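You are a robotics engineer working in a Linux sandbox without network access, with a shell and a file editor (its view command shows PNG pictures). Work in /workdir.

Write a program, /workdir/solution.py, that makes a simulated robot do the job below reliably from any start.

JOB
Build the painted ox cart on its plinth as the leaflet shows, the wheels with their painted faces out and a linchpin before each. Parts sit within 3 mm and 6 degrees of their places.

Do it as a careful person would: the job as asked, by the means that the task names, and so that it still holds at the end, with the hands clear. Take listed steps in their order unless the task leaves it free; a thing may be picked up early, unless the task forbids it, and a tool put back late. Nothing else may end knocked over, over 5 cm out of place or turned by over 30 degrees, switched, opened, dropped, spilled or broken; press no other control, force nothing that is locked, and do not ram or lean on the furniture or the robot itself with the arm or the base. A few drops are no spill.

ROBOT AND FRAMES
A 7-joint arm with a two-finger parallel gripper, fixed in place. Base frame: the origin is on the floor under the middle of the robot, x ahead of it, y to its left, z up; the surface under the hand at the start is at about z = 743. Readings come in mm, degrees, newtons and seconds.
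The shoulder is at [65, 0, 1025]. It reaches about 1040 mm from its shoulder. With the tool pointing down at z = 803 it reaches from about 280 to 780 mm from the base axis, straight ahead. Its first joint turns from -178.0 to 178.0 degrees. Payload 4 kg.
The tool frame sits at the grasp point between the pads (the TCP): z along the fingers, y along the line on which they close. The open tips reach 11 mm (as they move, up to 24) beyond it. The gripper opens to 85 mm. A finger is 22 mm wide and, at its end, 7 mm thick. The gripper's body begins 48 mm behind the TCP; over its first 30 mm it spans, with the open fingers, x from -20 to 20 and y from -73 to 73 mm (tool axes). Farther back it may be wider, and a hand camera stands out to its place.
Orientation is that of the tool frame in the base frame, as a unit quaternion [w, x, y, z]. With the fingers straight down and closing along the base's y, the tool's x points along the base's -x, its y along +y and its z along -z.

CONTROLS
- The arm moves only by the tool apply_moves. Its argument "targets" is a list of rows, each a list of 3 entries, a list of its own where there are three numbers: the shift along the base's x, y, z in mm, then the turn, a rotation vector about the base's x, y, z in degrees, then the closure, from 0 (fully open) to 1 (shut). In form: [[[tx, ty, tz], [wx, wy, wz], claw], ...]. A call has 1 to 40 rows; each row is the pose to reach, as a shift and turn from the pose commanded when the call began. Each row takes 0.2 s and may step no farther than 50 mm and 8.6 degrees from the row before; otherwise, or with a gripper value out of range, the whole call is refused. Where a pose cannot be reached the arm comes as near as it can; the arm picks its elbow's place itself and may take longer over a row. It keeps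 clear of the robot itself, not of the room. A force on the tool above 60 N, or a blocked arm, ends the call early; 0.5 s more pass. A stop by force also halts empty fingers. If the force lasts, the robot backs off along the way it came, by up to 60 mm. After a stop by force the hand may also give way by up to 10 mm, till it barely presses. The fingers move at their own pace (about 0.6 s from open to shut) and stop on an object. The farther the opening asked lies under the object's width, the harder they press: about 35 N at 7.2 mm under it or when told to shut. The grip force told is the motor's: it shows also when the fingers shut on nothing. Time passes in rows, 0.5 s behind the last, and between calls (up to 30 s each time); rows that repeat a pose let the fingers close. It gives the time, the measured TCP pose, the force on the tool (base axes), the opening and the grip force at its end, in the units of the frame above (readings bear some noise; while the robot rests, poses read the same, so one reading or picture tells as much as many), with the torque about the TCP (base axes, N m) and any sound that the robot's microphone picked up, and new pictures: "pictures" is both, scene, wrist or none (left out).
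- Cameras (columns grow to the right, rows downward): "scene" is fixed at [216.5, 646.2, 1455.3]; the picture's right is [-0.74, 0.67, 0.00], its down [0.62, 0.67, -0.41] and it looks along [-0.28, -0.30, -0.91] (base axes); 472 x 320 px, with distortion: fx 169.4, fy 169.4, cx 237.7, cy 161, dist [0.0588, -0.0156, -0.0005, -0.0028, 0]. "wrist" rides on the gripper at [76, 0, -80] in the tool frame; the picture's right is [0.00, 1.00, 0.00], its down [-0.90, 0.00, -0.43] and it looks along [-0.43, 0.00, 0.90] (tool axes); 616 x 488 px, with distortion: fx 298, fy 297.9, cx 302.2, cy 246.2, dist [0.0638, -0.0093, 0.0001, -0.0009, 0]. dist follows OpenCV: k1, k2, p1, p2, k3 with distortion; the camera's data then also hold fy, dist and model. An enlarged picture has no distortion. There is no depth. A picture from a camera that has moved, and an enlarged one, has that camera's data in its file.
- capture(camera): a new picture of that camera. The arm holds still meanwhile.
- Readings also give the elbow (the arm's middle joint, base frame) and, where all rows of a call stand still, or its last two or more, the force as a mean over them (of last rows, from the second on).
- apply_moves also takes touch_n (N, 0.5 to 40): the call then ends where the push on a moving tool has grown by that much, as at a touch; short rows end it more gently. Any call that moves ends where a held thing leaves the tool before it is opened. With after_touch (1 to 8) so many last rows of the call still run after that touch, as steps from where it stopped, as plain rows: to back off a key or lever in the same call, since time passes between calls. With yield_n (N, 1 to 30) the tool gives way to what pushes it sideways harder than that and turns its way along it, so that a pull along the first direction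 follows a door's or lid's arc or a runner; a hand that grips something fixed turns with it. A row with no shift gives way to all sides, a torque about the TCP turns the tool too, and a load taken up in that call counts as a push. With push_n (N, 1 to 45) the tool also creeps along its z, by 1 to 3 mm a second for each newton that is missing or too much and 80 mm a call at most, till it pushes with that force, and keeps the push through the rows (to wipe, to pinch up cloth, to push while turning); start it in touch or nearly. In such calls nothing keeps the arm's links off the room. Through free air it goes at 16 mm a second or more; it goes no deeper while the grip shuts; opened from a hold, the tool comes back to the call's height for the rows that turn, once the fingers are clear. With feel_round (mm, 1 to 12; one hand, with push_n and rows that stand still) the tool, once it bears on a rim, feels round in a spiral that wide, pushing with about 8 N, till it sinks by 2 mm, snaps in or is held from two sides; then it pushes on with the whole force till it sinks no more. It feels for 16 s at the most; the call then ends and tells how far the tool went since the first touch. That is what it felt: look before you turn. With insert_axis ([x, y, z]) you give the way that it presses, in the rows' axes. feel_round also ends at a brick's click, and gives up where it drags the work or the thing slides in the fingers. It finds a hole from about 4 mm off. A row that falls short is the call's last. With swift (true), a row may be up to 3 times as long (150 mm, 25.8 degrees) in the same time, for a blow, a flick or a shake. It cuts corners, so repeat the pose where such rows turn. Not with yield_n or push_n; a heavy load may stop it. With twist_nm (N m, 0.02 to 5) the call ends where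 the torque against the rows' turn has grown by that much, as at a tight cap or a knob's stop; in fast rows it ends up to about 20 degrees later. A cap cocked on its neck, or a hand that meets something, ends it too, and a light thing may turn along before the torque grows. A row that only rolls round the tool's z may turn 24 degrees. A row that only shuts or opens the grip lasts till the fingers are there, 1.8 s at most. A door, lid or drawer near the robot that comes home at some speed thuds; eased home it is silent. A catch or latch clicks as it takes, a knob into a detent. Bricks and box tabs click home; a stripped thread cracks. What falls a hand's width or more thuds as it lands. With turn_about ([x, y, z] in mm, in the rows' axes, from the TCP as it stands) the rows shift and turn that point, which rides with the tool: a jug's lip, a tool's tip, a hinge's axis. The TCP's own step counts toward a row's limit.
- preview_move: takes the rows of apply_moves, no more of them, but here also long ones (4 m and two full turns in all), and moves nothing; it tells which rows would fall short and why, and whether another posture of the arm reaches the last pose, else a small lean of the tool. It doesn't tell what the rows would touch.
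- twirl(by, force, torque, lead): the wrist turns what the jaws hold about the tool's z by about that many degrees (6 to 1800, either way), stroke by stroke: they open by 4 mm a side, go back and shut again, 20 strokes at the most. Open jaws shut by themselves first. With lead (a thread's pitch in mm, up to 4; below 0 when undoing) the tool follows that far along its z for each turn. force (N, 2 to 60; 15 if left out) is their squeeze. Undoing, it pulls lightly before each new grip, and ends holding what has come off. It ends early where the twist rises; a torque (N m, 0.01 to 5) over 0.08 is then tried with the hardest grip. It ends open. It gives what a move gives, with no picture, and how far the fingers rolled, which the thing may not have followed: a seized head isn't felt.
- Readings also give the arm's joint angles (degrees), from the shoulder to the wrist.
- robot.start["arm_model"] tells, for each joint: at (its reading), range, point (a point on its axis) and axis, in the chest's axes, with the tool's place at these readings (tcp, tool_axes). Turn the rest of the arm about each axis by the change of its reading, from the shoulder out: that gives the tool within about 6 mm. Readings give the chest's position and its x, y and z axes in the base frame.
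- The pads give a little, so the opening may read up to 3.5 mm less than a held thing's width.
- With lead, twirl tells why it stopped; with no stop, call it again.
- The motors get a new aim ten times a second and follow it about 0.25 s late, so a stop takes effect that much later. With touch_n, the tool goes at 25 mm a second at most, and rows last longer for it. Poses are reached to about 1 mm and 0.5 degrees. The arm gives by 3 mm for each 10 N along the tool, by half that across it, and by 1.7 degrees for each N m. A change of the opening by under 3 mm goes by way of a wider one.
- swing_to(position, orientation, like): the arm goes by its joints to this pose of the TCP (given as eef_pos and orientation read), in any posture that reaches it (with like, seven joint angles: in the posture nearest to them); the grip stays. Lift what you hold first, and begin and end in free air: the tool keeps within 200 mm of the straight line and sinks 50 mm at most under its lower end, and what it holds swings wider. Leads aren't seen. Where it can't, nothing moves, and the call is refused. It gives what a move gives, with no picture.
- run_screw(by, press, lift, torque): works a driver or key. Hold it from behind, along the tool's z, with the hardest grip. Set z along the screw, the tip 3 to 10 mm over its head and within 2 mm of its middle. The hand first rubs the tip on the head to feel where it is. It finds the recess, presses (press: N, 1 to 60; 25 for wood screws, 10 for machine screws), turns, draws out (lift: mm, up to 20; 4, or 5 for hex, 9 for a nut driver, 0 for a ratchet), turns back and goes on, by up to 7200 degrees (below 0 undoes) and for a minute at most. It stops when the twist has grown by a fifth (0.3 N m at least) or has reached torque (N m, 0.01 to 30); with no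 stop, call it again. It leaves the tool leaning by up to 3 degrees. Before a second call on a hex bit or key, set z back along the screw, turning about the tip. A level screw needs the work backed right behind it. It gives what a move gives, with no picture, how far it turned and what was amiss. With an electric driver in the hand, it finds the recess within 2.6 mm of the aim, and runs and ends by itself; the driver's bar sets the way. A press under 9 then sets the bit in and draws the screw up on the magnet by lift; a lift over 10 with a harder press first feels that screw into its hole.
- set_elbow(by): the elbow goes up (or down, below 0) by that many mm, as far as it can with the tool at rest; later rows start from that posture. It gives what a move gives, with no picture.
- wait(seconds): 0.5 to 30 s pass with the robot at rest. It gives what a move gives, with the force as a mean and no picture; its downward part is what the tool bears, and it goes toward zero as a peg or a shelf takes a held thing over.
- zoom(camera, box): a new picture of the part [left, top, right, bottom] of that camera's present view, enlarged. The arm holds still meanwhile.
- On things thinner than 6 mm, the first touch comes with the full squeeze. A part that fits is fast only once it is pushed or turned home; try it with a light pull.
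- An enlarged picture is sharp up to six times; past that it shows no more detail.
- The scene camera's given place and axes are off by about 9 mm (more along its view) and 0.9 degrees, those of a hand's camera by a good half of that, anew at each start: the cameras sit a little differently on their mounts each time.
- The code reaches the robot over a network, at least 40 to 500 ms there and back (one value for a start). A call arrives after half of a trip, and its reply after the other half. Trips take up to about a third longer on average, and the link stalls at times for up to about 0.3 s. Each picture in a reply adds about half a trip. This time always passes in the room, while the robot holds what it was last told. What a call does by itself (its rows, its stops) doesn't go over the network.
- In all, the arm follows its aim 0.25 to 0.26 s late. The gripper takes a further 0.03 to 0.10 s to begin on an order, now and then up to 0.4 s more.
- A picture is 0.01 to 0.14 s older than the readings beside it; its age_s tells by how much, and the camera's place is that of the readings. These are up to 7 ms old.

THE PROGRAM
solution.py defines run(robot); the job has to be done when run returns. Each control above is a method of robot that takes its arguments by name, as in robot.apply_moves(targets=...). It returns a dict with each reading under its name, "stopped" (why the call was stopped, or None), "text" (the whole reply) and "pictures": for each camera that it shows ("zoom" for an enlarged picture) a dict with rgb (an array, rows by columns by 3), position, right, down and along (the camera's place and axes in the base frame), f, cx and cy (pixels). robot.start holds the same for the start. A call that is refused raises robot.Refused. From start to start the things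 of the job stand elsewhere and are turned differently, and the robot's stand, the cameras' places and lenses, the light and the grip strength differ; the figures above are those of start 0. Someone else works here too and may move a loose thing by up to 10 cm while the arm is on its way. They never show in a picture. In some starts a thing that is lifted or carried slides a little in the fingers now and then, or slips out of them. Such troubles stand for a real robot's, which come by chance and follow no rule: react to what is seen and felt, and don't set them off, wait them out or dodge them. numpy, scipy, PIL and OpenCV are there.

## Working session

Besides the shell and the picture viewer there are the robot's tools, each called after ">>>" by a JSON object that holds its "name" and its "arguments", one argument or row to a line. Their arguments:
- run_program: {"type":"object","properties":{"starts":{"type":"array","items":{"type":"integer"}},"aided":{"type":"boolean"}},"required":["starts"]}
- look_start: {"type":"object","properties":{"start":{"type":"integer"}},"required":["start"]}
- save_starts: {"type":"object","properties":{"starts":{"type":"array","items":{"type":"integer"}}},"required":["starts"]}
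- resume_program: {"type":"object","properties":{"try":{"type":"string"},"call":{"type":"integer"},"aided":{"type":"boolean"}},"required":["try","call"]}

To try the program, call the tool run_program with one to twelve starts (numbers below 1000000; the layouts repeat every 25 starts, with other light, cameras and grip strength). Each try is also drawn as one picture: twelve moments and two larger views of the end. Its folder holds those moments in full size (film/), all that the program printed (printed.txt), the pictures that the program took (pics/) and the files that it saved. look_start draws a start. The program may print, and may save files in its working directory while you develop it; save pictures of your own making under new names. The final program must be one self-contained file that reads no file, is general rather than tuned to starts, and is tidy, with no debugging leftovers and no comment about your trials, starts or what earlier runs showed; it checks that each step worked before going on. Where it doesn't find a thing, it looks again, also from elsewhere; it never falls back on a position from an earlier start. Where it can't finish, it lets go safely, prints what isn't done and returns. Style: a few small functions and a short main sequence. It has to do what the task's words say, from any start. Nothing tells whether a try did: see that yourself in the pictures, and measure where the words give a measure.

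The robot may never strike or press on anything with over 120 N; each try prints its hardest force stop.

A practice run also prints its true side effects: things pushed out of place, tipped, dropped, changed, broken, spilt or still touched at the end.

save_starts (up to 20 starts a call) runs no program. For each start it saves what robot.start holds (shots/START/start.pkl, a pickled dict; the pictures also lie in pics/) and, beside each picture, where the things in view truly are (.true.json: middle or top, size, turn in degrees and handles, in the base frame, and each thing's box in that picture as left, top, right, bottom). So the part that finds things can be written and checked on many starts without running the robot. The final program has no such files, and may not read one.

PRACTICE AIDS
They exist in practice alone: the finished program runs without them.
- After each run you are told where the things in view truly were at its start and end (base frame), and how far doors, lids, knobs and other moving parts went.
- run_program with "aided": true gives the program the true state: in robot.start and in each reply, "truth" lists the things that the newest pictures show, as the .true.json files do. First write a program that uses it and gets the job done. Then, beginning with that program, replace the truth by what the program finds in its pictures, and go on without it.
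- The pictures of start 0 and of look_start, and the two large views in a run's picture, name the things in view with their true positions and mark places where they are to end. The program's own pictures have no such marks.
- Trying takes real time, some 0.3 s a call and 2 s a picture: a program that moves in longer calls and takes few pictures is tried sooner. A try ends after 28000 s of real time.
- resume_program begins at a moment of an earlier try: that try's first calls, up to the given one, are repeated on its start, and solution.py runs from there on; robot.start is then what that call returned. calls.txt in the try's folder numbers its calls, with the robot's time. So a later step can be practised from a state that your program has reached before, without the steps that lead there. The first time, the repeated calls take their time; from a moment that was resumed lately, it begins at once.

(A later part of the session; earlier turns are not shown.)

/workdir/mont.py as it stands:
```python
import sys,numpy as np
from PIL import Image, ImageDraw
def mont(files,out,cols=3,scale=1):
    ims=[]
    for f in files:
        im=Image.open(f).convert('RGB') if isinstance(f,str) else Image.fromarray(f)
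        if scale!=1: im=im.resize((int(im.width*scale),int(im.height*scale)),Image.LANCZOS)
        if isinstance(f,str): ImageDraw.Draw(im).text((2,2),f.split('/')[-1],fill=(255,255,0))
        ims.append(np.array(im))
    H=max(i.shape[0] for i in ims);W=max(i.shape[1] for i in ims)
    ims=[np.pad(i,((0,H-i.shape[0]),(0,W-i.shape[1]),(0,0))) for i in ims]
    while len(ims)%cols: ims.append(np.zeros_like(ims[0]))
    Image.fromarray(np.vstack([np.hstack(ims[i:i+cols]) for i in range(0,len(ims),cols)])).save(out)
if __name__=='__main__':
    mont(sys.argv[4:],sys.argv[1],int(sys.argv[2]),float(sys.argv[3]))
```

```bash
cd /workdir; ls; ls src dev runs; wc -l src/* dev/* explib.py; cat src/10_geom.py src/20_shapes.py
```

```text
dev
e1.py
explib.py
mont.py
montage.py
pics
runs
shots
solution.py
src
start0
tab.py
tab2.py
tmp
dev:
cal1.py
eng.py
m2.py
m3.py
s2.pkl
t1.py
tri.py
util.py
x1.pkl

runs:
002_start1
004_start6
005_start6
006_start2
007_start2
008_start2
009_start2

src:
10_geom.py
20_shapes.py
30_vision.py
   68 src/10_geom.py
  172 src/20_shapes.py
  181 src/30_vision.py
   28 dev/cal1.py
   34 dev/eng.py
   12 dev/m2.py
    8 dev/m3.py
    5 dev/s2.pkl
   59 dev/t1.py
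   37 dev/tri.py
   24 dev/util.py
    1 dev/x1.pkl
   79 explib.py
  708 total
"""Builds the painted ox cart on its plinth, in the order of the leaflet.

Every thing on the table has a model made of convex solids. The models are found in the wrist
camera's pictures by colour and fitted to the edges; the same models keep the hand clear of things.
Lengths are in mm, angles in degrees, and poses are 4 x 4 matrices.
"""
import itertools
from functools import lru_cache

import cv2
import numpy as np
from scipy.optimize import least_squares
from scipy.spatial import ConvexHull
from scipy.spatial.transform import Rotation


# ---------------------------------------------------------------- poses

def pose(x=0.0, y=0.0, z=0.0, rx=0.0, ry=0.0, rz=0.0):
    out = np.eye(4)
    out[:3, :3] = Rotation.from_euler("xyz", [rx, ry, rz], degrees=True).as_matrix()
    out[:3, 3] = x, y, z
    return out


def pose_of(position, axes):
    out = np.eye(4)
    out[:3, :3], out[:3, 3] = Rotation.from_matrix(axes).as_matrix(), position
    return out


def motion(shift=(0, 0, 0), turn=(0, 0, 0), about=(0, 0, 0)):
    """A turn (rotation vector) about a point, then a shift."""
    out = np.eye(4)
    out[:3, :3] = Rotation.from_rotvec(turn, degrees=True).as_matrix()
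    out[:3, 3] = np.add(shift, about) - out[:3, :3] @ about
    return out


def inv(m):
    return np.linalg.inv(m)


def put(m, points):
    return np.asarray(points, float) @ m[:3, :3].T + m[:3, 3]


def turn_between(a, b):
    """The rotation vector, in base axes, that turns pose a into pose b."""
    return Rotation.from_matrix(b[:3, :3] @ a[:3, :3].T).as_rotvec(degrees=True)


def length(v):
    return np.linalg.norm(v, axis=-1)


def unit(v):
    return v / np.maximum(length(v), 1e-9)[..., None]


def heading(v):
    return np.degrees(np.arctan2(v[1], v[0]))


def wrap(angle):
    return (angle + 180) % 360 - 180


# ---------------------------------------------------------------- models

PAINTS = dict(table=(92, 125, 122), brown=(105, 62, 52), wood=(190, 135, 100), red=(200, 58, 52),
              green=(58, 120, 78), orange=(205, 88, 38), rack=(165, 85, 38), sack=(170, 140, 95),
              yellow=(228, 175, 48), brass=(135, 100, 35), blue=(35, 58, 110), tyre=(58, 55, 60),
              hole=(35, 18, 14), white=(185, 172, 170), floor=(170, 130, 120), hand=(35, 35, 38))
PAINT = {name: i for i, name in enumerate(PAINTS)}


class Shape:
    """A union of convex solids, each given as (paint, corner points)."""

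    def __init__(self, *solids):
        self.solids = solids
        planes, edges = [], []
        for paint, corners in solids:
            hull = ConvexHull(corners)
            planes.append(np.unique(hull.equations.round(5), axis=0))
            normal = hull.equations[:, :3]
            for i, side in np.argwhere(hull.neighbors > np.arange(len(normal))[:, None]):
                j = hull.neighbors[i, side]
                if normal[i] @ normal[j] < 0.9999:
                    a, b = hull.points[np.delete(hull.simplices[i], side)]
                    count = int(length(b - a) / 1.5) + 1
                    along = a + (np.arange(count)[:, None] + 0.5) / count * (b - a)
                    edges.append(np.c_[along, np.tile(np.r_[unit(b - a), normal[i], normal[j], PAINT[paint]],
                                                      (count, 1))])
        self.planes = np.vstack(planes)
        self.first = np.cumsum([0] + [len(p) for p in planes[:-1]])
        self.paints = np.array([PAINT[paint] for paint, _ in solids])
        edges = np.vstack(edges)
        self.points, self.along, self.normal_a, self.normal_b = np.split(edges[:, :12], 4, axis=1)
        self.edge_paints = edges[:, 12].astype(int)
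        self.corners = np.vstack([corners for _, corners in solids])
        self.low, self.high = self.corners.min(0), self.corners.max(0)
        self.middle, self.radius = (self.low + self.high) / 2, length(self.high - self.low) / 2
        self.sparse = self.points[np.unique(self.points // 5, axis=0, return_index=True)[1]]

    def hit(self, origins, rays):
        """How far along each ray the shape is met (inf if not), and the paint there."""
        gap = -(origins @ self.planes[:, :3].T + self.planes[:, 3])
        rate = rays @ self.planes[:, :3].T + 1e-9
        reach = gap / rate
        enter = np.maximum.reduceat(np.where(rate < 0, reach, -np.inf), self.first, axis=1)
        leave = np.minimum.reduceat(np.where(rate > 0, reach, np.inf), self.first, axis=1)
        enter[(enter > leave) | (enter < 0)] = np.inf
        return enter.min(1), self.paints[enter.argmin(1)]

    def distance(self, points, limit):
        """The least distance of these points from the shape (below 0 inside), up to limit."""
        points = points[((points > self.low - limit) & (points < self.high + limit)).all(1)]
        height = points @ self.planes[:, :3].T + self.planes[:, 3]
        return np.maximum.reduceat(height, self.first, axis=1).min(initial=limit)


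def box(xs, ys, zs):
    return np.array(list(itertools.product(xs, ys, zs)), float)


def bar(x, y, zs, at=(0, 0)):
    return box((at[0] - x, at[0] + x), (at[1] - y, at[1] + y), zs)


def rod(profile, at=pose(), sides=20):
    """A solid of revolution about z from (z, radius) pairs."""
    angle = (np.arange(sides) + 0.5) * 2 * np.pi / sides
    return put(at, [(r * np.cos(a), r * np.sin(a), z) for z, r in profile for a in angle])


def plate(outline, half):
    """An outline in x and z, drawn out to both sides along y."""
    return np.array([(x, y, z) for x, z in outline for y in (-half, half)], float)


def mirrored(*solids):
    return [(paint, corners * [side, 1, 1]) for paint, corners in solids for side in (1, -1)]


def hole(radius, *at, **turn):
    return "hole", rod([(-0.05, radius), (0.05, radius)], pose(*at, **turn))


def peg(x, y, foot, top):
    return "wood", rod([(foot, 3), (top - 3, 3), (top, 1.5)], pose(x, y))


def board(half):
    arch = [((half - 6) * t, 48.6 + 12.4 * np.cos(t * np.pi / 2)) for t in np.linspace(-1, 1, 13)]
    return Shape(("orange", plate([(-half, 0), (half, 0), (half, 48.6), (-half, 48.6)], 2.5)),
                 ("orange", plate(arch, 2.5)))


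FOUR = [(1, 1), (1, -1), (-1, 1), (-1, -1)]
SHAPES = {
    # The plinth's frame is the cart's: on the table under the axle, x along the axle, y to the rear.
    "plinth": Shape(("brown", box((-87.6, 87.6), (-234.6, 79.6), (6, 18))), ("brown", bar(41, 10, (18, 68))),
                    ("brown", bar(8, 8, (18, 88), (0, -210))),
                    peg(-30, 0, 68, 114), peg(30, 0, 68, 114), peg(0, -210, 88, 123)),
    "axle": Shape(("green", bar(59, 10, (0, 20))),
                  *mirrored(("green", box((8.6, 59), (-10, 10), (0, 34))), hole(3.5, 30, 0, 34),
                            ("wood", rod([(59, 6.5), (93, 6.5), (96, 4.5)], pose(z=10, ry=90))),
                            hole(2.8, 84, 0, 16.45))),
    "pole": Shape(("red", bar(8, 147.5, (0, 14))), hole(3.5, 0, -127.5, 14), hole(3.5, 0, -127.5, 0)),
    "bed": Shape(("orange", bar(56, 80, (0, 16))), *mirrored(hole(3.5, 30, 0, 16)),
                 *[("hole", bar(5.2, 5.2, (15.95, 16.05), (45 * i, 69 * j))) for i, j in FOUR],
                 *[("sack", np.vstack([bar(20 - a, 24.5 - b, zs, (0, y)) for a, b, zs in
                                       ((0, 5, (16, 45)), (5, 0, (16, 45)), (5, 5, (16, 50)))]))
                   for y in (-25, 25)]),
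    # The wheel's x is its axis, from the plain face to the painted one.
    "wheel": Shape(("tyre", rod([(0, 55), (12, 55)], pose(ry=90), 48)),
                   ("orange", rod([(-0.05, 53.7), (12.05, 53.7)], pose(ry=90), 48)),
                   ("blue", rod([(12, 13), (18, 11.5)], pose(ry=90))),
                   ("blue", rod([(-0.1, 7.2), (0, 7.2)], pose(ry=90)))),
    "linchpin": Shape(("yellow", rod([(0, 6), (18.5, 6), (20, 4.7)])),
                      ("brass", rod([(-18, 0.9), (-15.8, 2.2), (0, 2.2)]))),
    "stake": Shape(("blue", bar(4.5, 4.5, (0, 61))), ("wood", bar(4.7, 4.7, (-13, 0))),
                   ("yellow", rod([(61, 2.5), (64, 4.4), (71, 1.6)], sides=10)),
                   *[("blue", np.vstack([bar(3, 3, (0, 56), (6 * i, 6 * j)), bar(1.4, 1.4, (60,), (6 * i, 6 * j))]))
                     for i, j in FOUR]),
    "long board": board(64),
    "short board": board(40),
    "yoke": Shape(("yellow", bar(8.6, 8, (6, 22))), hole(3.5, 0, 0, 22), *mirrored(
        ("yellow", plate([(8.6, 0), (20, 0), (25, 8), (25, 23), (8.6, 22)], 8)),
        ("yellow", plate([(25, 8), (42, 12), (42, 24.2), (25, 23)], 8)),
        ("yellow", plate([(42, 12), (57, 8), (57, 21), (42, 24.2)], 8)),
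        ("yellow", plate([(57, 8), (62, 0), (72, 0), (73.5, 14), (72, 18), (57, 21)], 8)))),
    "wheel rest": Shape(("rack", bar(27, 54, (0, 24)))),
    "stake rack": Shape(("rack", bar(72, 48, (0, 24))), hole(3.3, 48, 24, 24), hole(3.3, 48, -24, 24)),
    "board rack": Shape(("rack", bar(78, 85, (0, 17)))),
    "tin": Shape(("red", rod([(0, 38), (30, 38)], sides=32))),
}


def tip_reach(width):
    """How far the finger tips reach beyond the TCP at this opening."""
    return np.sqrt(57 ** 2 - (width / 2 - 5.5) ** 2) - 32.7


@lru_cache(None)
def hand_shape(width):
    """The gripper, its camera and the wrist, in the tool's frame."""
    y, tip = width / 2, tip_reach(width)
    finger = [box((-11, 11), (y, y + 7.5), (tip - 38, tip)), box((-10, 10), (y + 7, y + 13), (tip - 44, tip - 6)),
              np.vstack([box((-19, 19), (y, y + 12), (tip - 43,)), box((-19, 19), (6, 22), (-82,))]),
              np.vstack([box((-14, 14), (y + 3, y + 14), (tip - 38,)), box((-14, 14), (y + 28,), (tip - 48,)),
                         box((-14, 14), (20, 61 + width / 7), (-64 - width / 5, -75 - width / 5))])]
    body = [bar(20, 20, (-105, -48)), bar(20, 43, (-105, -66)), rod([(-240, 38), (-101, 38)], sides=10),
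            rod([(-360, 52), (-250, 52), (-240, 38)], sides=10), box((-55, -30), (-22, 22), (-122, -83)),
            box((30, 76), (-47, 47), (-164, -137)), box((30, 70), (-8, 8), (-126, -104)),
            plate([(62, -93), (85, -82), (97, -105), (73, -116)], 14)]
    return Shape(*[("hand", c * [1, side, 1]) for c in finger for side in (1, -1)], *[("hand", c) for c in body])


class Thing:
    def __init__(self, name, at, shape=None):
        self.name, self.pose, self.shape = name, at, shape or SHAPES[name]

    @property
    def middle(self):
        return put(self.pose, self.shape.middle)


def clearance(a, others, limit=12.0):
    """The gap between a thing and the nearest of the others, up to limit."""
    for b in others:
        if length(a.middle - b.middle) < a.shape.radius + b.shape.radius + limit:
            a_in_b = inv(b.pose) @ a.pose
            limit = min(b.shape.distance(put(a_in_b, a.shape.sparse), limit),
                        a.shape.distance(put(inv(a_in_b), b.shape.sparse), limit))
    return limit
```

```bash
cd /workdir; cat src/30_vision.py; cat dev/util.py; cat explib.py
```

```text
# ---------------------------------------------------------------- seeing

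def tint(rgb):
    """Two measures of hue and a weak one of brightness, which shading changes little."""
    total = rgb.sum(-1) + 30
    return np.stack([(rgb[..., 0] - rgb[..., 1]) / total, (rgb[..., 2] - rgb[..., 1]) / total,
                     0.1 * np.log(total)], -1)


TINTS = tint(np.array(list(PAINTS.values()), np.float32))


class Lens:
    """What is learnt about the wrist camera: its true place against the reported one, and its colour cast."""

    def __init__(self):
        self.mount, self.gains = np.eye(4), np.ones(3, np.float32)


class View:
    """A picture without distortion, with the things that ride with the camera and block its sight."""

    def __init__(self, picture, lens, riders=()):
        self.lens, self.riders = lens, list(riders)
        self.focal = np.array([picture["f"], picture.get("fy", picture["f"])])
        self.centre = np.array([picture["cx"], picture["cy"]])
        self.reported = pose_of(picture["position"], np.c_[picture["right"], picture["down"], picture["along"]])
        self.rgb = np.ascontiguousarray(picture["rgb"]).astype(np.float32)
        if "dist" in picture:
            matrix = np.r_[np.c_[np.diag(self.focal), self.centre], [[0, 0, 1]]]
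            self.rgb = cv2.undistort(self.rgb, matrix, np.array(picture["dist"], float))
        self.size = np.array(self.rgb.shape[1::-1])

    @property
    def pose(self):
        return self.reported @ self.lens.mount

    def project(self, points):
        local = put(inv(self.pose), points)
        return local[..., :2] / np.maximum(local[..., 2:], 1.0) * self.focal + self.centre

    def rays(self, pixels):
        return unit(np.c_[(pixels - self.centre) / self.focal, np.ones(len(pixels))]) @ self.pose[:3, :3].T

    def shows(self, pixels, margin=2):
        return ((pixels > margin) & (pixels < self.size - 1 - margin)).all(-1)

    def colours(self, pixels):
        return cv2.remap(self.rgb, pixels.astype(np.float32), None, cv2.INTER_LINEAR,
                         borderMode=cv2.BORDER_REPLICATE) * self.lens.gains


def cast(things, origin, rays):
    """For rays from a point: the distance to the first thing met, and its paint."""
    depth, paint = np.full(len(rays), np.inf), np.full(len(rays), PAINT["table"])
    for thing in things:
        to_middle = thing.middle - origin
        near = np.flatnonzero(to_middle @ to_middle - (rays @ to_middle) ** 2 < thing.shape.radius ** 2)
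        if len(near):
            reach, met = thing.shape.hit(put(inv(thing.pose), origin), rays[near] @ thing.pose[:3, :3])
            first = reach < depth[near]
            depth[near[first]], paint[near[first]] = reach[first], met[first]
    return depth, paint


def outline(thing, view, scene):
    """Visible points of a thing's outline, their outward directions in the picture, and the paints on both sides."""
    shape, eye = thing.shape, view.pose[:3, 3]
    sight = shape.points - put(inv(thing.pose), eye)
    rim = np.flatnonzero((sight * shape.normal_a).sum(1) * (sight * shape.normal_b).sum(1) < 0)
    pixels = view.project(put(thing.pose, shape.points[rim]))
    rim, pixels = rim[view.shows(pixels, 4)], pixels[view.shows(pixels, 4)]
    spaced = np.unique(np.c_[pixels // 4, shape.edge_paints[rim]], axis=0, return_index=True)[1]
    rim, pixels = rim[spaced], pixels[spaced]
    points = shape.points[rim]
    normals = unit(view.project(put(thing.pose, points + 0.1 * shape.along[rim])) - pixels)[:, ::-1] * [1, -1]
    back = np.abs((sight[rim] * shape.normal_a[rim]).sum(1, keepdims=True)) * shape.normal_b[rim]
    back += np.abs((sight[rim] * shape.normal_b[rim]).sum(1, keepdims=True)) * shape.normal_a[rim]
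    normals *= np.sign(((view.project(put(thing.pose, points + 0.1 * unit(back))) - pixels) * normals).sum(1))[:, None]
    scene = [thing] + [t for t in [*scene, *view.riders] if t is not thing]
    distance = length(sight[rim])
    ahead, _ = cast(scene, eye, view.rays(pixels + 0.05 * normals))
    behind, outer = cast(scene, eye, view.rays(pixels + 1.5 * normals))
    _, inner = cast(scene, eye, view.rays(pixels - 1.5 * normals))
    keep = (ahead > distance - 0.7) & (inner == shape.edge_paints[rim]) & (outer != PAINT["hand"])
    keep &= (outer != inner) | (behind > distance + 8)
    return points[keep], normals[keep], inner[keep], outer[keep]


def match_edges(view, pixels, normals, inner, outer, span):
    """Looks along each normal for an edge between the expected paints; gives its offset and a weight."""
    steps = np.arange(-span - 3, span + 3.1, 0.5)
    line = pixels[:, None] + steps[:, None] * normals[:, None]
    rgb = sum(view.colours(line + k * normals[:, None, ::-1] * [1, -1]) for k in (-1, 0, 1)) / 3
    emphasis = np.where(inner[:, None, None] == PAINT["hole"], [0.2, 0.2, 1.3], 1.0)
    tints = tint(rgb) * emphasis
    inside, outside = (tints[:, :-10] + tints[:, 2:-8]) / 2, (tints[:, 8:-2] + tints[:, 10:]) / 2
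    change = rgb[:, 7:-3] - rgb[:, 3:-7]
    strength = length(change - 0.6 * change.mean(-1, keepdims=True))
    own, expected = TINTS[inner][:, None] * emphasis, (TINTS[inner] - TINTS[outer])[:, None] * emphasis
    size = length(expected) + 0.02
    as_expected = np.clip(((inside - outside) * expected).sum(-1) / size ** 2, 0, 0.6) / 0.6
    leaves_own = np.clip((length(outside - own) - length(inside - own)) / 0.15, 0, 1)
    score = np.maximum(as_expected, 0.7 * leaves_own) + 0.3 * (inner == outer)[:, None]
    score *= strength / (strength + 8) / (1 + (length(inside - own) / 0.2) ** 4)
    score *= 1 - 0.25 * (steps[5:-5] / span) ** 2
    before, here, after = strength[:, :-2], strength[:, 1:-1], strength[:, 2:]
    score = score[:, 1:-1] * ((here >= before) & (here > after))
    best = np.arange(len(pixels)), score.argmax(1)
    before, here, after = before[best], here[best], after[best]
    offset = steps[6:-6][best[1]] + np.clip(0.25 * (before - after) / (before - 2 * here + after - 1e-6), -0.5, 0.5)
    return offset, np.where(score[best] > 0.12, score[best], 0)


class Body:
    """Things that move as one in a fit. play is how far they may shift and turn along the axes of frame."""

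    def __init__(self, things, play, frame=None):
        self.things, self.play = things, np.array(play, float)
        self.frame = motion(things[0].middle) if frame is None else frame
        self.moved, self.quality, self.seen = np.zeros(6), 0.0, 0

    def move(self, step):
        change = self.frame @ motion(step[:3], step[3:]) @ inv(self.frame)
        self.moved += step
        for thing in self.things:
            thing.pose = change @ thing.pose


def edge_terms(body, view, scene, slack):
    """For each outline point: its miss in pixels, its weight, and how the miss changes with body and camera."""
    parts = [(thing, *outline(thing, view, scene)) for thing in body.things]
    points = np.vstack([put(thing.pose, local) for thing, local, *_ in parts])
    if len(points) < 5:
        return np.zeros(0), np.zeros(0), np.zeros((0, 6)), np.zeros((0, 6))
    normals, inner, outer = (np.concatenate([part[i] for part in parts]) for i in (2, 3, 4))
    local = put(inv(view.pose), points)
    span = np.clip(round(slack * view.focal[0] / np.median(local[:, 2])), 2, 45)
    offset, weight = match_edges(view, view.project(points), normals, inner, outer, span)
    pull = normals * view.focal / local[:, 2:]
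    pull = np.c_[pull, -(pull * local[:, :2]).sum(1) / local[:, 2]]
    in_frame = pull @ view.pose[:3, :3].T @ body.frame[:3, :3]
    lever = put(inv(body.frame), points)
    return (offset, weight, np.c_[in_frame, np.radians(np.cross(lever, in_frame))],
            -np.c_[pull, np.radians(np.cross(local, pull))])


def fit(bodies, views, scene, slacks=(6, 3, 1.5, 0.7), mount_play=0.0):
    """Moves the bodies (and, given play, the camera on its mount) till their outlines lie on the pictures' edges.

    Each slack is how far, in mm, one round looks for the edges. A body's quality is the share of its outline found.
    """
    play = np.concatenate([body.play for body in bodies] + [mount_play * np.array([5, 5, 5, 0.6, 0.6, 0.6])])
    lens, mount_moved = views[0].lens, np.zeros(6)
    for slack in slacks:
        misses, weights, rows, owners, scales = [], [], [], [], []
        for (i, body), view in itertools.product(enumerate(bodies), views):
            miss, weight, by_body, by_mount = edge_terms(body, view, scene, slack)
            row = np.zeros((len(miss), len(play)))
            row[:, 6 * i:6 * i + 6], row[:, -6:] = by_body, by_mount
            misses.append(miss), rows.append(row * play), owners.append(np.full(len(miss), i))
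            weights.append(weight * min(1.0, 60 / (len(miss) + 1)))
            scales.append(length(by_body[:, :3]))
        miss, weight, owner, scale = map(np.concatenate, (misses, weights, owners, scales))
        rows = np.vstack(rows)
        moved = np.concatenate([body.moved for body in bodies] + [mount_moved]) / np.maximum(play, 1e-9)
        step = np.zeros(len(play))
        for share in (1, 0.7, 0.5, 0.35, 0.25, 0.2, 0.15, 0.15):
            trust = weight / (1 + ((miss - rows @ step) / np.maximum(share * slack * scale, 0.7)) ** 2) ** 2
            step = np.linalg.solve(rows.T * trust @ rows + np.eye(len(play)), rows.T @ (trust * miss) - moved)
        found = (weight > 0) & (np.abs(miss - rows @ step) < np.maximum(1.2, 0.5 * scale))
        step *= play
        for i, body in enumerate(bodies):
            body.move(step[6 * i:6 * i + 6])
            body.seen = (owner == i).sum()
            body.quality = found[owner == i].sum() / max(body.seen, 15)
        mount_moved += step[-6:]
        lens.mount = lens.mount @ motion(step[-6:-3], step[-3:])
    return bodies[0].quality


import glob,json,sys,pickle,time,os
import numpy as np
from PIL import Image
np.set_printoptions(suppress=True,precision=2,linewidth=160)
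for _f in sorted(glob.glob('/workdir/src/*.py')): exec(compile(open(_f).read(),_f,'exec'))
sys.path.insert(0,'/workdir')
from mont import mont
def loadpic(f):
    d=json.load(open(f[:-3]+'json')); d={k:(np.array(v) if isinstance(v,list) else v) for k,v in d.items()}; d['rgb']=np.array(Image.open(f).convert('RGB')); return d
CAM0=pose_of([77,0,-82],np.c_[[0,1,0],[-.9023,0,-.431],[-.431,0,.9023]])
def loadview(f,lens,w=85):
    v=View(loadpic(f),lens); v.name=f; v.riders=[Thing('hand',v.reported@inv(CAM0),hand_shape(w))]; return v
def draw(v,things,scene,S=1,crop=None):
    im=cv2.resize(np.clip(v.rgb,0,255).astype(np.uint8),None,fx=S,fy=S,interpolation=cv2.INTER_CUBIC)
    for t in things:
        P,N,a,b=outline(t,v,scene)
        if not len(P): continue
        uv=v.project(put(t.pose,P)); off,w=match_edges(v,uv,N,a,b,3)
        for p,o,ww in zip(uv,off,w):
            c=(0,255,0) if ww>0 and abs(o)<1.2 else (255,255,0) if ww>0 else (255,0,255)
            x,y=((p+.5)*S-.5).round().astype(int); im[y:y+1+(S>1),x:x+1+(S>1)]=c
    return im
def desc(M):
    return '%7.1f %7.1f %6.1f | %6.1f %6.1f %6.1f'%(*M[:3,3],*Rotation.from_matrix(M[:3,:3]).as_euler('xyz',degrees=True))
import numpy as np, pickle
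from scipy.spatial.transform import Rotation as Rot
CAM_P=np.array([77.,0,-82.]); 
def pose(r):
    q=r['orientation']; return np.array(r['eef_pos'],float), Rot.from_quat([q[1],q[2],q[3],q[0]])
def Rtool(yaw,pitch=0,roll=0):
    # tool x toward yaw; pitch>0 : fingers lean toward +x of tool
    return Rot.from_euler('z',yaw,degrees=True)*Rot.from_euler('x',180,degrees=True)*Rot.from_euler('y',pitch,degrees=True)*Rot.from_euler('x',roll,degrees=True)
def wrap(a): return (a+180)%360-180
def split(p,R):
    az=np.degrees(np.arctan2(p[1],p[0]-60))
    z=R.apply([0,0,1.]); ax=np.cross([0,0,-1.],z); s=np.linalg.norm(ax)
    lean=ax/max(s,1e-9)*np.arctan2(s,-z[2])
    x=(Rot.from_rotvec(-lean)*R).apply([1.,0,0])
    return az,wrap(np.degrees(np.arctan2(x[1],x[0]))-az),lean
class Arm:
    def __init__(s,robot):
        s.robot=robot; s.r=robot.start; s.g=0.; s.log=[]
        s.rel=None
    def goto(s,p,R,g=None,**k):
        if g is not None: s.g=g
        p=np.array(p,float)
        p0,R0=pose(s.r)
        a0,r0,l0=split(p0,R0); a1,r1,l1=split(p,R)
        j7=s.r['joint angles'][6]
        if abs(r0)>100 and r0*j7<0: r0-=360*np.sign(r0)
        n=int(max(np.linalg.norm(p-p0)/35,(abs(a1+r1-a0-r0)+np.degrees(np.linalg.norm(l1-l0)))/7.5,1))+1
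        P=[(p0+(p-p0)*t,Rot.from_rotvec(l0+(l1-l0)*t)*Rtool(a0+r0+(a1+r1-a0-r0)*t)) for t in np.arange(1,n+1)/n]
        while P:
            C,P=P[:20],P[20:]
            rows=[[list(q-p0),list((Q*R0.inv()).as_rotvec(degrees=True)),s.g] for q,Q in C]
            s.r=s.robot.apply_moves(targets=rows,**({} if P else k))
            p0,R0=pose(s.r)
        print(np.round(p,1),'err',np.round(p0-p,1),round(np.degrees((R0*R.inv()).magnitude()),2),s.r['joint angles'],s.r['stopped'],s.r['time'])
        return s.r
    def aim(s,pt,d,yaw,pitch=25.5,roll=0):
        R=Rtool(yaw,pitch,roll); along=R.apply([-.431,0,.902])
        s.goto(np.array(pt)-along*d-R.apply(CAM_P),R)
        s.r=s.robot.wait(seconds=0.5)
    def snap(s,tag,zoom=None,c=(302,236)):
        if zoom:
            w,h=308/zoom,244/zoom
            pic=s.robot.zoom(camera='wrist',box=[int(c[0]-w),int(c[1]-h),int(c[0]+w),int(c[1]+h)])['pictures']['zoom']
        else: pic=s.robot.capture(camera='wrist')['pictures']['wrist']
        s.log.append(dict(tag=tag,pic=pic,r={k:v for k,v in s.r.items() if k!='pictures'}))
        return pic
    def save(s): pickle.dump(s.log,open('log.pkl','wb'))
from scipy.optimize import least_squares
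class Kin:
    def __init__(s,st):
        m=st['arm_model']; s.q0=np.array(m['at']); s.pt=np.array(m['point'])+st['chest position']; s.ax=np.array(m['axis'])
        s.ax/=np.linalg.norm(s.ax,axis=1)[:,None]
        s.tcp=np.array(m['tcp'])+st['chest position']; s.R=np.array(m['tool_axes']).T; s.rng=np.array(m['range'])
    def fk(s,q):
        Rs=Rot.from_rotvec(s.ax*np.radians(q-s.q0)[:,None]).as_matrix()
        p,R=s.tcp,s.R
        for i in range(6,-1,-1):
            p=s.pt[i]+Rs[i]@(p-s.pt[i]); R=Rs[i]@R
        return p,R
    def ik(s,p,R):
        R=R.as_matrix(); az,rel,_=split(p,Rot.from_matrix(R))
        def f(q):
            P,Q=s.fk(q); return np.r_[P-p,300*Rot.from_matrix(Q@R.T).as_rotvec(),0.02*q[2]]
        o=least_squares(f,np.array([az,25,0,85,0,70,np.clip(rel,-170,170)]),bounds=(s.rng[:,0],s.rng[:,1]))
        return o.x,np.linalg.norm(o.fun[:6])
def swing(s,p,R):
    q,e=s.kin.ik(p,R)
    if e>1: print('no ik',p,e); return False
    x=R.as_quat()
    try: s.r=s.robot.swing_to(position=list(p),orientation=[x[3],x[0],x[1],x[2]],like=list(q))
    except s.robot.Refused as ex: print('refused',ex); return False
    p0,R0=pose(s.r)

    return True
def aim(s,pt,d,yaw,pitch=25.5,roll=0):
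    R=Rtool(yaw,pitch,roll); along=R.apply([-.431,0,.902])
    ok=swing(s,np.array(pt)-along*d-R.apply(CAM_P),R)
    if ok: s.r=s.robot.wait(seconds=0.5)
    return ok
```

```bash
cd /workdir; cat dev/t1.py; cat e1.py; cat tab2.py; cat mont.py; ls runs/00*/pics | head -150; nproc; free -g; python -c "import numpy,scipy,cv2;print(numpy.__version__,scipy.__version__,cv2.__version__)"
```

```text
from util import *
lens=Lens(); Z=743.3
vs=[loadview(f,lens) for r in (6,7,8) for f in sorted(glob.glob(f'../runs/00{r}_start2/pics/*.png')) if 'scene' not in f and '000_' not in f and (r<8 or f[-12:-9]<'056')]
print(len(vs))
th=[Thing('plinth',pose(455,-60,Z,rz=-88)@pose(0,77.5)),Thing('axle',pose(490,-371,Z,rz=-95)),Thing('pole',pose(522,-226,Z,rz=-94)),Thing('bed',pose(601,-421,Z,rz=-170)),
 Thing('wheel',pose(339,110,Z+61,rz=78)@pose(-9)),Thing('wheel',pose(380,-336,Z+61,rz=107-180)@pose(-9)),Thing('yoke',pose(616,69,Z,rz=-177)),
 Thing('linchpin',pose(442,60,Z+6,rz=-81-90)@pose(-1,ry=90)),Thing('linchpin',pose(667,20,Z+6,rz=-1-90)@pose(-1,ry=90)),
 Thing('wheel rest',pose(339,110,Z,rz=78)@pose(-3)),Thing('wheel rest',pose(380,-336,Z,rz=107-180)@pose(-3)),Thing('board rack',pose(577,283.5,Z,rz=-92)),
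 Thing('short board',pose(511,285,Z+5,rz=-92)),Thing('short board',pose(555,284,Z+5,rz=-92)),Thing('long board',pose(599,283,Z+5,rz=-92)),Thing('long board',pose(643,282,Z+5,rz=-92))]
SR=pose(378.25,297,Z,rz=-71)
st=[Thing('stake rack',SR@pose(24))]+[Thing('stake',SR@pose(24*i,24*j,24)) for i,j in FOUR]
t0=time.time()
fit([Body([t],[3,3,1,0,0,1]) for t in th[:4]],vs[:9],th+st,(10,6,3),1); print(time.time()-t0,desc(lens.mount))
B=[Body([t],[3,3,2,0,0,2]) for t in th]
fit(B,vs,th+st,(3,1.5,.7,.7),1); print(time.time()-t0,desc(lens.mount))
B2=[Body([t],[3,3,2,0,0,2]) for t in st]
fit(B2,[v for v in vs if '008_s' not in v.name],th+st,(3,1.5,.7,.7))
for b in B+B2: print('%12s'%b.things[0].name,desc(b.things[0].pose),round(b.quality,2),b.seen)
pickle.dump(([(t.name,t.pose) for t in th+st],lens.mount),open('s2.pkl','wb'))

import collections
names=list(PAINTS)
def report(ts,views,span=1.5):
    G=collections.defaultdict(list)
    for t in ts:
      for v in views:
        P,N,a,b=outline(t,v,th+st)
        if len(P)<5: continue
        W=put(t.pose,P); uv=v.project(W); d=put(inv(v.pose),W)[:,2]; off,w=match_edges(v,uv,N,a,b,max(2,round(span*v.focal[0]/np.median(d))))
        J=np.stack([((v.project(put(t.pose,P+e*.1))-uv)*N).sum(1)*10 for e in np.eye(3)],1)
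        for p,j,o,ww,aa in zip(P,J,off,w,a):
            if ww>.3: G[names[aa]].append((*p,*j,o))
    return {k:np.array(x) for k,x in G.items()}
def faces(nm,spec,views=vs):
    G=report([t for t in th+st if t.name==nm],views); s=nm+': '
    for paint,items in spec.items():
        A=G[paint]; P,J,o=A[:,:3],A[:,3:6],A[:,6]; cols=[];lab=[]
        for ax,val in items:
            if ax in'xyz': i='xyz'.index(ax); cols.append(J[:,i]*(abs(P[:,i]-val)<.12))
            elif ax in'XYZ': i='XYZ'.index(ax); cols.append(J[:,i]*np.sign(P[:,i])*(abs(abs(P[:,i])-val)<.12))
            else:
                m=np.array({'r':[1,1,0],'s':[0,1,1]}[ax]); r=length(P*m); cols.append((J*unit(P*m)).sum(1)*(abs(r-val)<.15))
        C=np.array(cols).T; x=least_squares(lambda x:np.r_[C@x-o,x],np.zeros(len(cols)),loss='cauchy',f_scale=.5).x
        s+=paint+' '+' '.join('%s%.1f>%.2f'%(a,b,b+d) for (a,b),d in zip(items,x))+'; '
    print(s)
faces('plinth',{'brown':[('X',87.6),('y',-234.6),('y',79.6),('z',6),('z',18),('X',41),('Y',10),('z',68),('z',88)],'wood':[('z',114),('z',111),('z',123),('z',120)]})
faces('axle',{'green':[('X',59),('Y',10),('z',0),('z',34),('X',8.6),('z',20)],'wood':[('X',96),('X',93)],'hole':[('z',34.05),('z',16.5)]})
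faces('pole',{'red':[('X',8),('Y',147.5),('z',0),('z',14)]})
faces('bed',{'orange':[('X',56),('Y',80),('z',0),('z',16)],'hole':[('X',50.2),('X',39.8),('Y',74.2),('Y',63.8),('z',16.05)],'sack':[('X',20),('Y',49.5),('z',45),('z',50)]})
faces('wheel',{'tyre':[('s',55),('x',0),('x',12)],'blue':[('x',18),('s',13),('s',11.5),('s',7.2)]})
faces('linchpin',{'yellow':[('r',6),('z',0),('z',20)],'brass':[('r',2.2),('z',-18)]})
faces('yoke',{'yellow':[('Y',8),('z',0),('X',73.5),('z',22),('z',24.2),('z',18),('z',21)]})
faces('wheel rest',{'rack':[('X',27),('Y',54),('z',0),('z',24)]})
faces('board rack',{'rack':[('X',78),('Y',85),('z',0),('z',17)]})
faces('long board',{'orange':[('X',64),('Y',2.5),('z',48.6)]})
faces('short board',{'orange':[('X',40),('Y',2.5),('z',48.6)]})
v7=[v for v in vs if '008_s' not in v.name]
faces('stake rack',{'rack':[('X',72),('Y',48),('z',0),('z',24)]},v7)
faces('stake',{'blue':[('X',9),('Y',9),('z',0),('z',56),('z',60)],'yellow':[('z',71),('z',64),('r',4.4)]},v7)
def scene(a,pt,half):
    c=a.robot.start['pictures']['scene']; d=np.array(pt)-c['position']; u=c['f']*(d@c['right'])/(d@c['along'])+c['cx']; v=c['f']*(d@c['down'])/(d@c['along'])+c['cy']
    z=a.robot.zoom(camera='scene',box=[max(0,int(u-half*1.475)),max(0,int(v-half)),min(472,int(u+half*1.475)),min(320,int(v+half))])
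    a.log.append(dict(pic=z['pictures']['zoom'],r={k:v for k,v in a.r.items() if k!='pictures'}))
def run(robot):
    a=Arm(robot); a.kin=Kin(robot.start)
    c=robot.start['pictures']['scene']['position']
    p=np.array([480,-120,1080.]); 
    swing(a,np.array([450,0,1150.]),Rtool(0))
    zt=np.array([1,-.3,-.45]); zt/=np.linalg.norm(zt)
    p=np.array([640,-130,1060.])
    d=p-zt*100-c; d/=np.linalg.norm(d); zt-=d*(zt@d); zt/=np.linalg.norm(zt); print(zt)
    for y in (d,np.cross(zt,d)):
        x=np.cross(y,zt)
        if x[2]<0: x,y=-x,-y
        R=Rot.from_matrix(np.c_[x,y,zt]); print(swing(a,p,R))
        for g in (0,.55,1) if y@d<.5 and y@d>-.5 else (1,):
            a.r=robot.apply_moves(targets=[[[0,0,0],[0,0,0],g]]*5)
            scene(a,p-zt*110,42)
    swing(a,np.array([450,0,1150.]),Rtool(0))
    a.r=robot.apply_moves(targets=[[[0,0,0],[0,0,0],0]]*3)
    for k in (0,1):
      zt=np.array([-.3,-1,.3]) if k==0 else np.array([.3,-1,.1]); zt/=np.linalg.norm(zt); y=np.cross(zt,[0,0,-1]); y/=np.linalg.norm(y)
      if swing(a,np.array([400,-330,1250.]),Rot.from_matrix(np.c_[np.cross(y,zt),y,zt])): robot.capture(camera='wrist')
    a.save()
import json,sys,numpy as np
def things(i):
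    T={}
    for c in('scene','wrist'):
        for t in json.load(open(f'shots/{i}/pics/000_{c}.true.json'))['things']:
            T[(t['name'],tuple(t['centre']))]=t
    return list(T.values())
if __name__=='__main__':
  for i in list(range(32))+[50,51,75]:
    T=things(i); s=f'{i:2d} n={len(T)} '
    for nm in ('plinth','axle','pole','bed','wheel','linchpin','stake','long'):
        L=[t for t in T if nm in t['name']]
        o=[]
        for t in L:
            x,y,z=t['centre']; r=np.hypot(x-60,y); az=np.degrees(np.arctan2(y,x-60))
            o.append((r,(t['yaw']-az+180)%360-180,az,t['foot_top_z'][0]))
        o.sort()
        if nm in('stake','long'): o=o[-1:]
        s+=nm[:3]+':'+'/'.join('%d,%d'%a[:2] for a in o)+' '
        if nm=='plinth': s+='az%d z%d '%o[0][2:]
    print(s)
  print({t['name'] for i in range(25) for t in things(i)})
import sys,numpy as np
from PIL import Image, ImageDraw
def mont(files,out,cols=3,scale=1):
    ims=[]
    for f in files:
        im=Image.open(f).convert('RGB') if isinstance(f,str) else Image.fromarray(f)
        if scale!=1: im=im.resize((int(im.width*scale),int(im.height*scale)),Image.LANCZOS)
        if isinstance(f,str): ImageDraw.Draw(im).text((2,2),f.split('/')[-1],fill=(255,255,0))
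        ims.append(np.array(im))
    H=max(i.shape[0] for i in ims);W=max(i.shape[1] for i in ims)
    ims=[np.pad(i,((0,H-i.shape[0]),(0,W-i.shape[1]),(0,0))) for i in ims]
    while len(ims)%cols: ims.append(np.zeros_like(ims[0]))
    Image.fromarray(np.vstack([np.hstack(ims[i:i+cols]) for i in range(0,len(ims),cols)])).save(out)
if __name__=='__main__':
    mont(sys.argv[4:],sys.argv[1],int(sys.argv[2]),float(sys.argv[3]))
runs/002_start1/pics:
000_scene.json
000_scene.png
000_wrist.json
000_wrist.png

runs/004_start6/pics:
000_scene.json
000_scene.png
000_wrist.json
000_wrist.png
001_scene.json
001_scene.png
001_wrist.json
001_wrist.png
002_zoom.json
002_zoom.png
003_zoom.json
003_zoom.png
004_zoom.json
004_zoom.png
005_zoom.json
005_zoom.png

runs/005_start6/pics:
000_scene.json
000_scene.png
000_wrist.json
000_wrist.png
001_scene.json
001_scene.png
001_wrist.json
001_wrist.png
002_zoom.json
002_zoom.png
003_zoom.json
003_zoom.png
004_zoom.json
004_zoom.png
005_zoom.json
005_zoom.png
006_zoom.json
006_zoom.png
007_zoom.json
007_zoom.png
008_zoom.json
008_zoom.png
009_zoom.json
009_zoom.png
010_zoom.json
010_zoom.png
011_zoom.json
011_zoom.png
012_zoom.json
012_zoom.png
013_zoom.json
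013_zoom.png

runs/006_start2/pics:
000_scene.json
000_scene.png
000_wrist.json
000_wrist.png
005_wrist.json
005_wrist.png
008_wrist.json
008_wrist.png
012_wrist.json
012_wrist.png
015_wrist.json
015_wrist.png
019_wrist.json
019_wrist.png
022_wrist.json
022_wrist.png
026_wrist.json
026_wrist.png
030_wrist.json
030_wrist.png
035_wrist.json
035_wrist.png
040_zoom.json
040_zoom.png
044_zoom.json
044_zoom.png
049_zoom.json
049_zoom.png
053_zoom.json
053_zoom.png
056_zoom.json
056_zoom.png
060_zoom.json
060_zoom.png
065_zoom.json
065_zoom.png
069_zoom.json
069_zoom.png
073_zoom.json
073_zoom.png
076_zoom.json
076_zoom.png
081_zoom.json
081_zoom.png

runs/007_start2/pics:
000_scene.json
000_scene.png
000_wrist.json
000_wrist.png
004_zoom.json
004_zoom.png
008_zoom.json
008_zoom.png
012_zoom.json
012_zoom.png
016_zoom.json
016_zoom.png
020_zoom.json
020_zoom.png
024_zoom.json
024_zoom.png
028_zoom.json
028_zoom.png
032_zoom.json
032_zoom.png
035_zoom.json
035_zoom.png
039_zoom.json
039_zoom.png
043_zoom.json
043_zoom.png
047_zoom.json
047_zoom.png
051_zoom.json
051_zoom.png
055_zoom.json
055_zoom.png
059_zoom.json
059_zoom.png
063_zoom.json
063_zoom.png
067_zoom.json
067_zoom.png
070_zoom.json
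070_zoom.png
074_zoom.json
074_zoom.png
078_zoom.json
078_zoom.png
081_zoom.json
2
               total        used        free      shared  buff/cache   available
Mem:               3           0           3           0           0           3
Swap:              0           0           0
2.3.5 1.16.1 4.12.0
```

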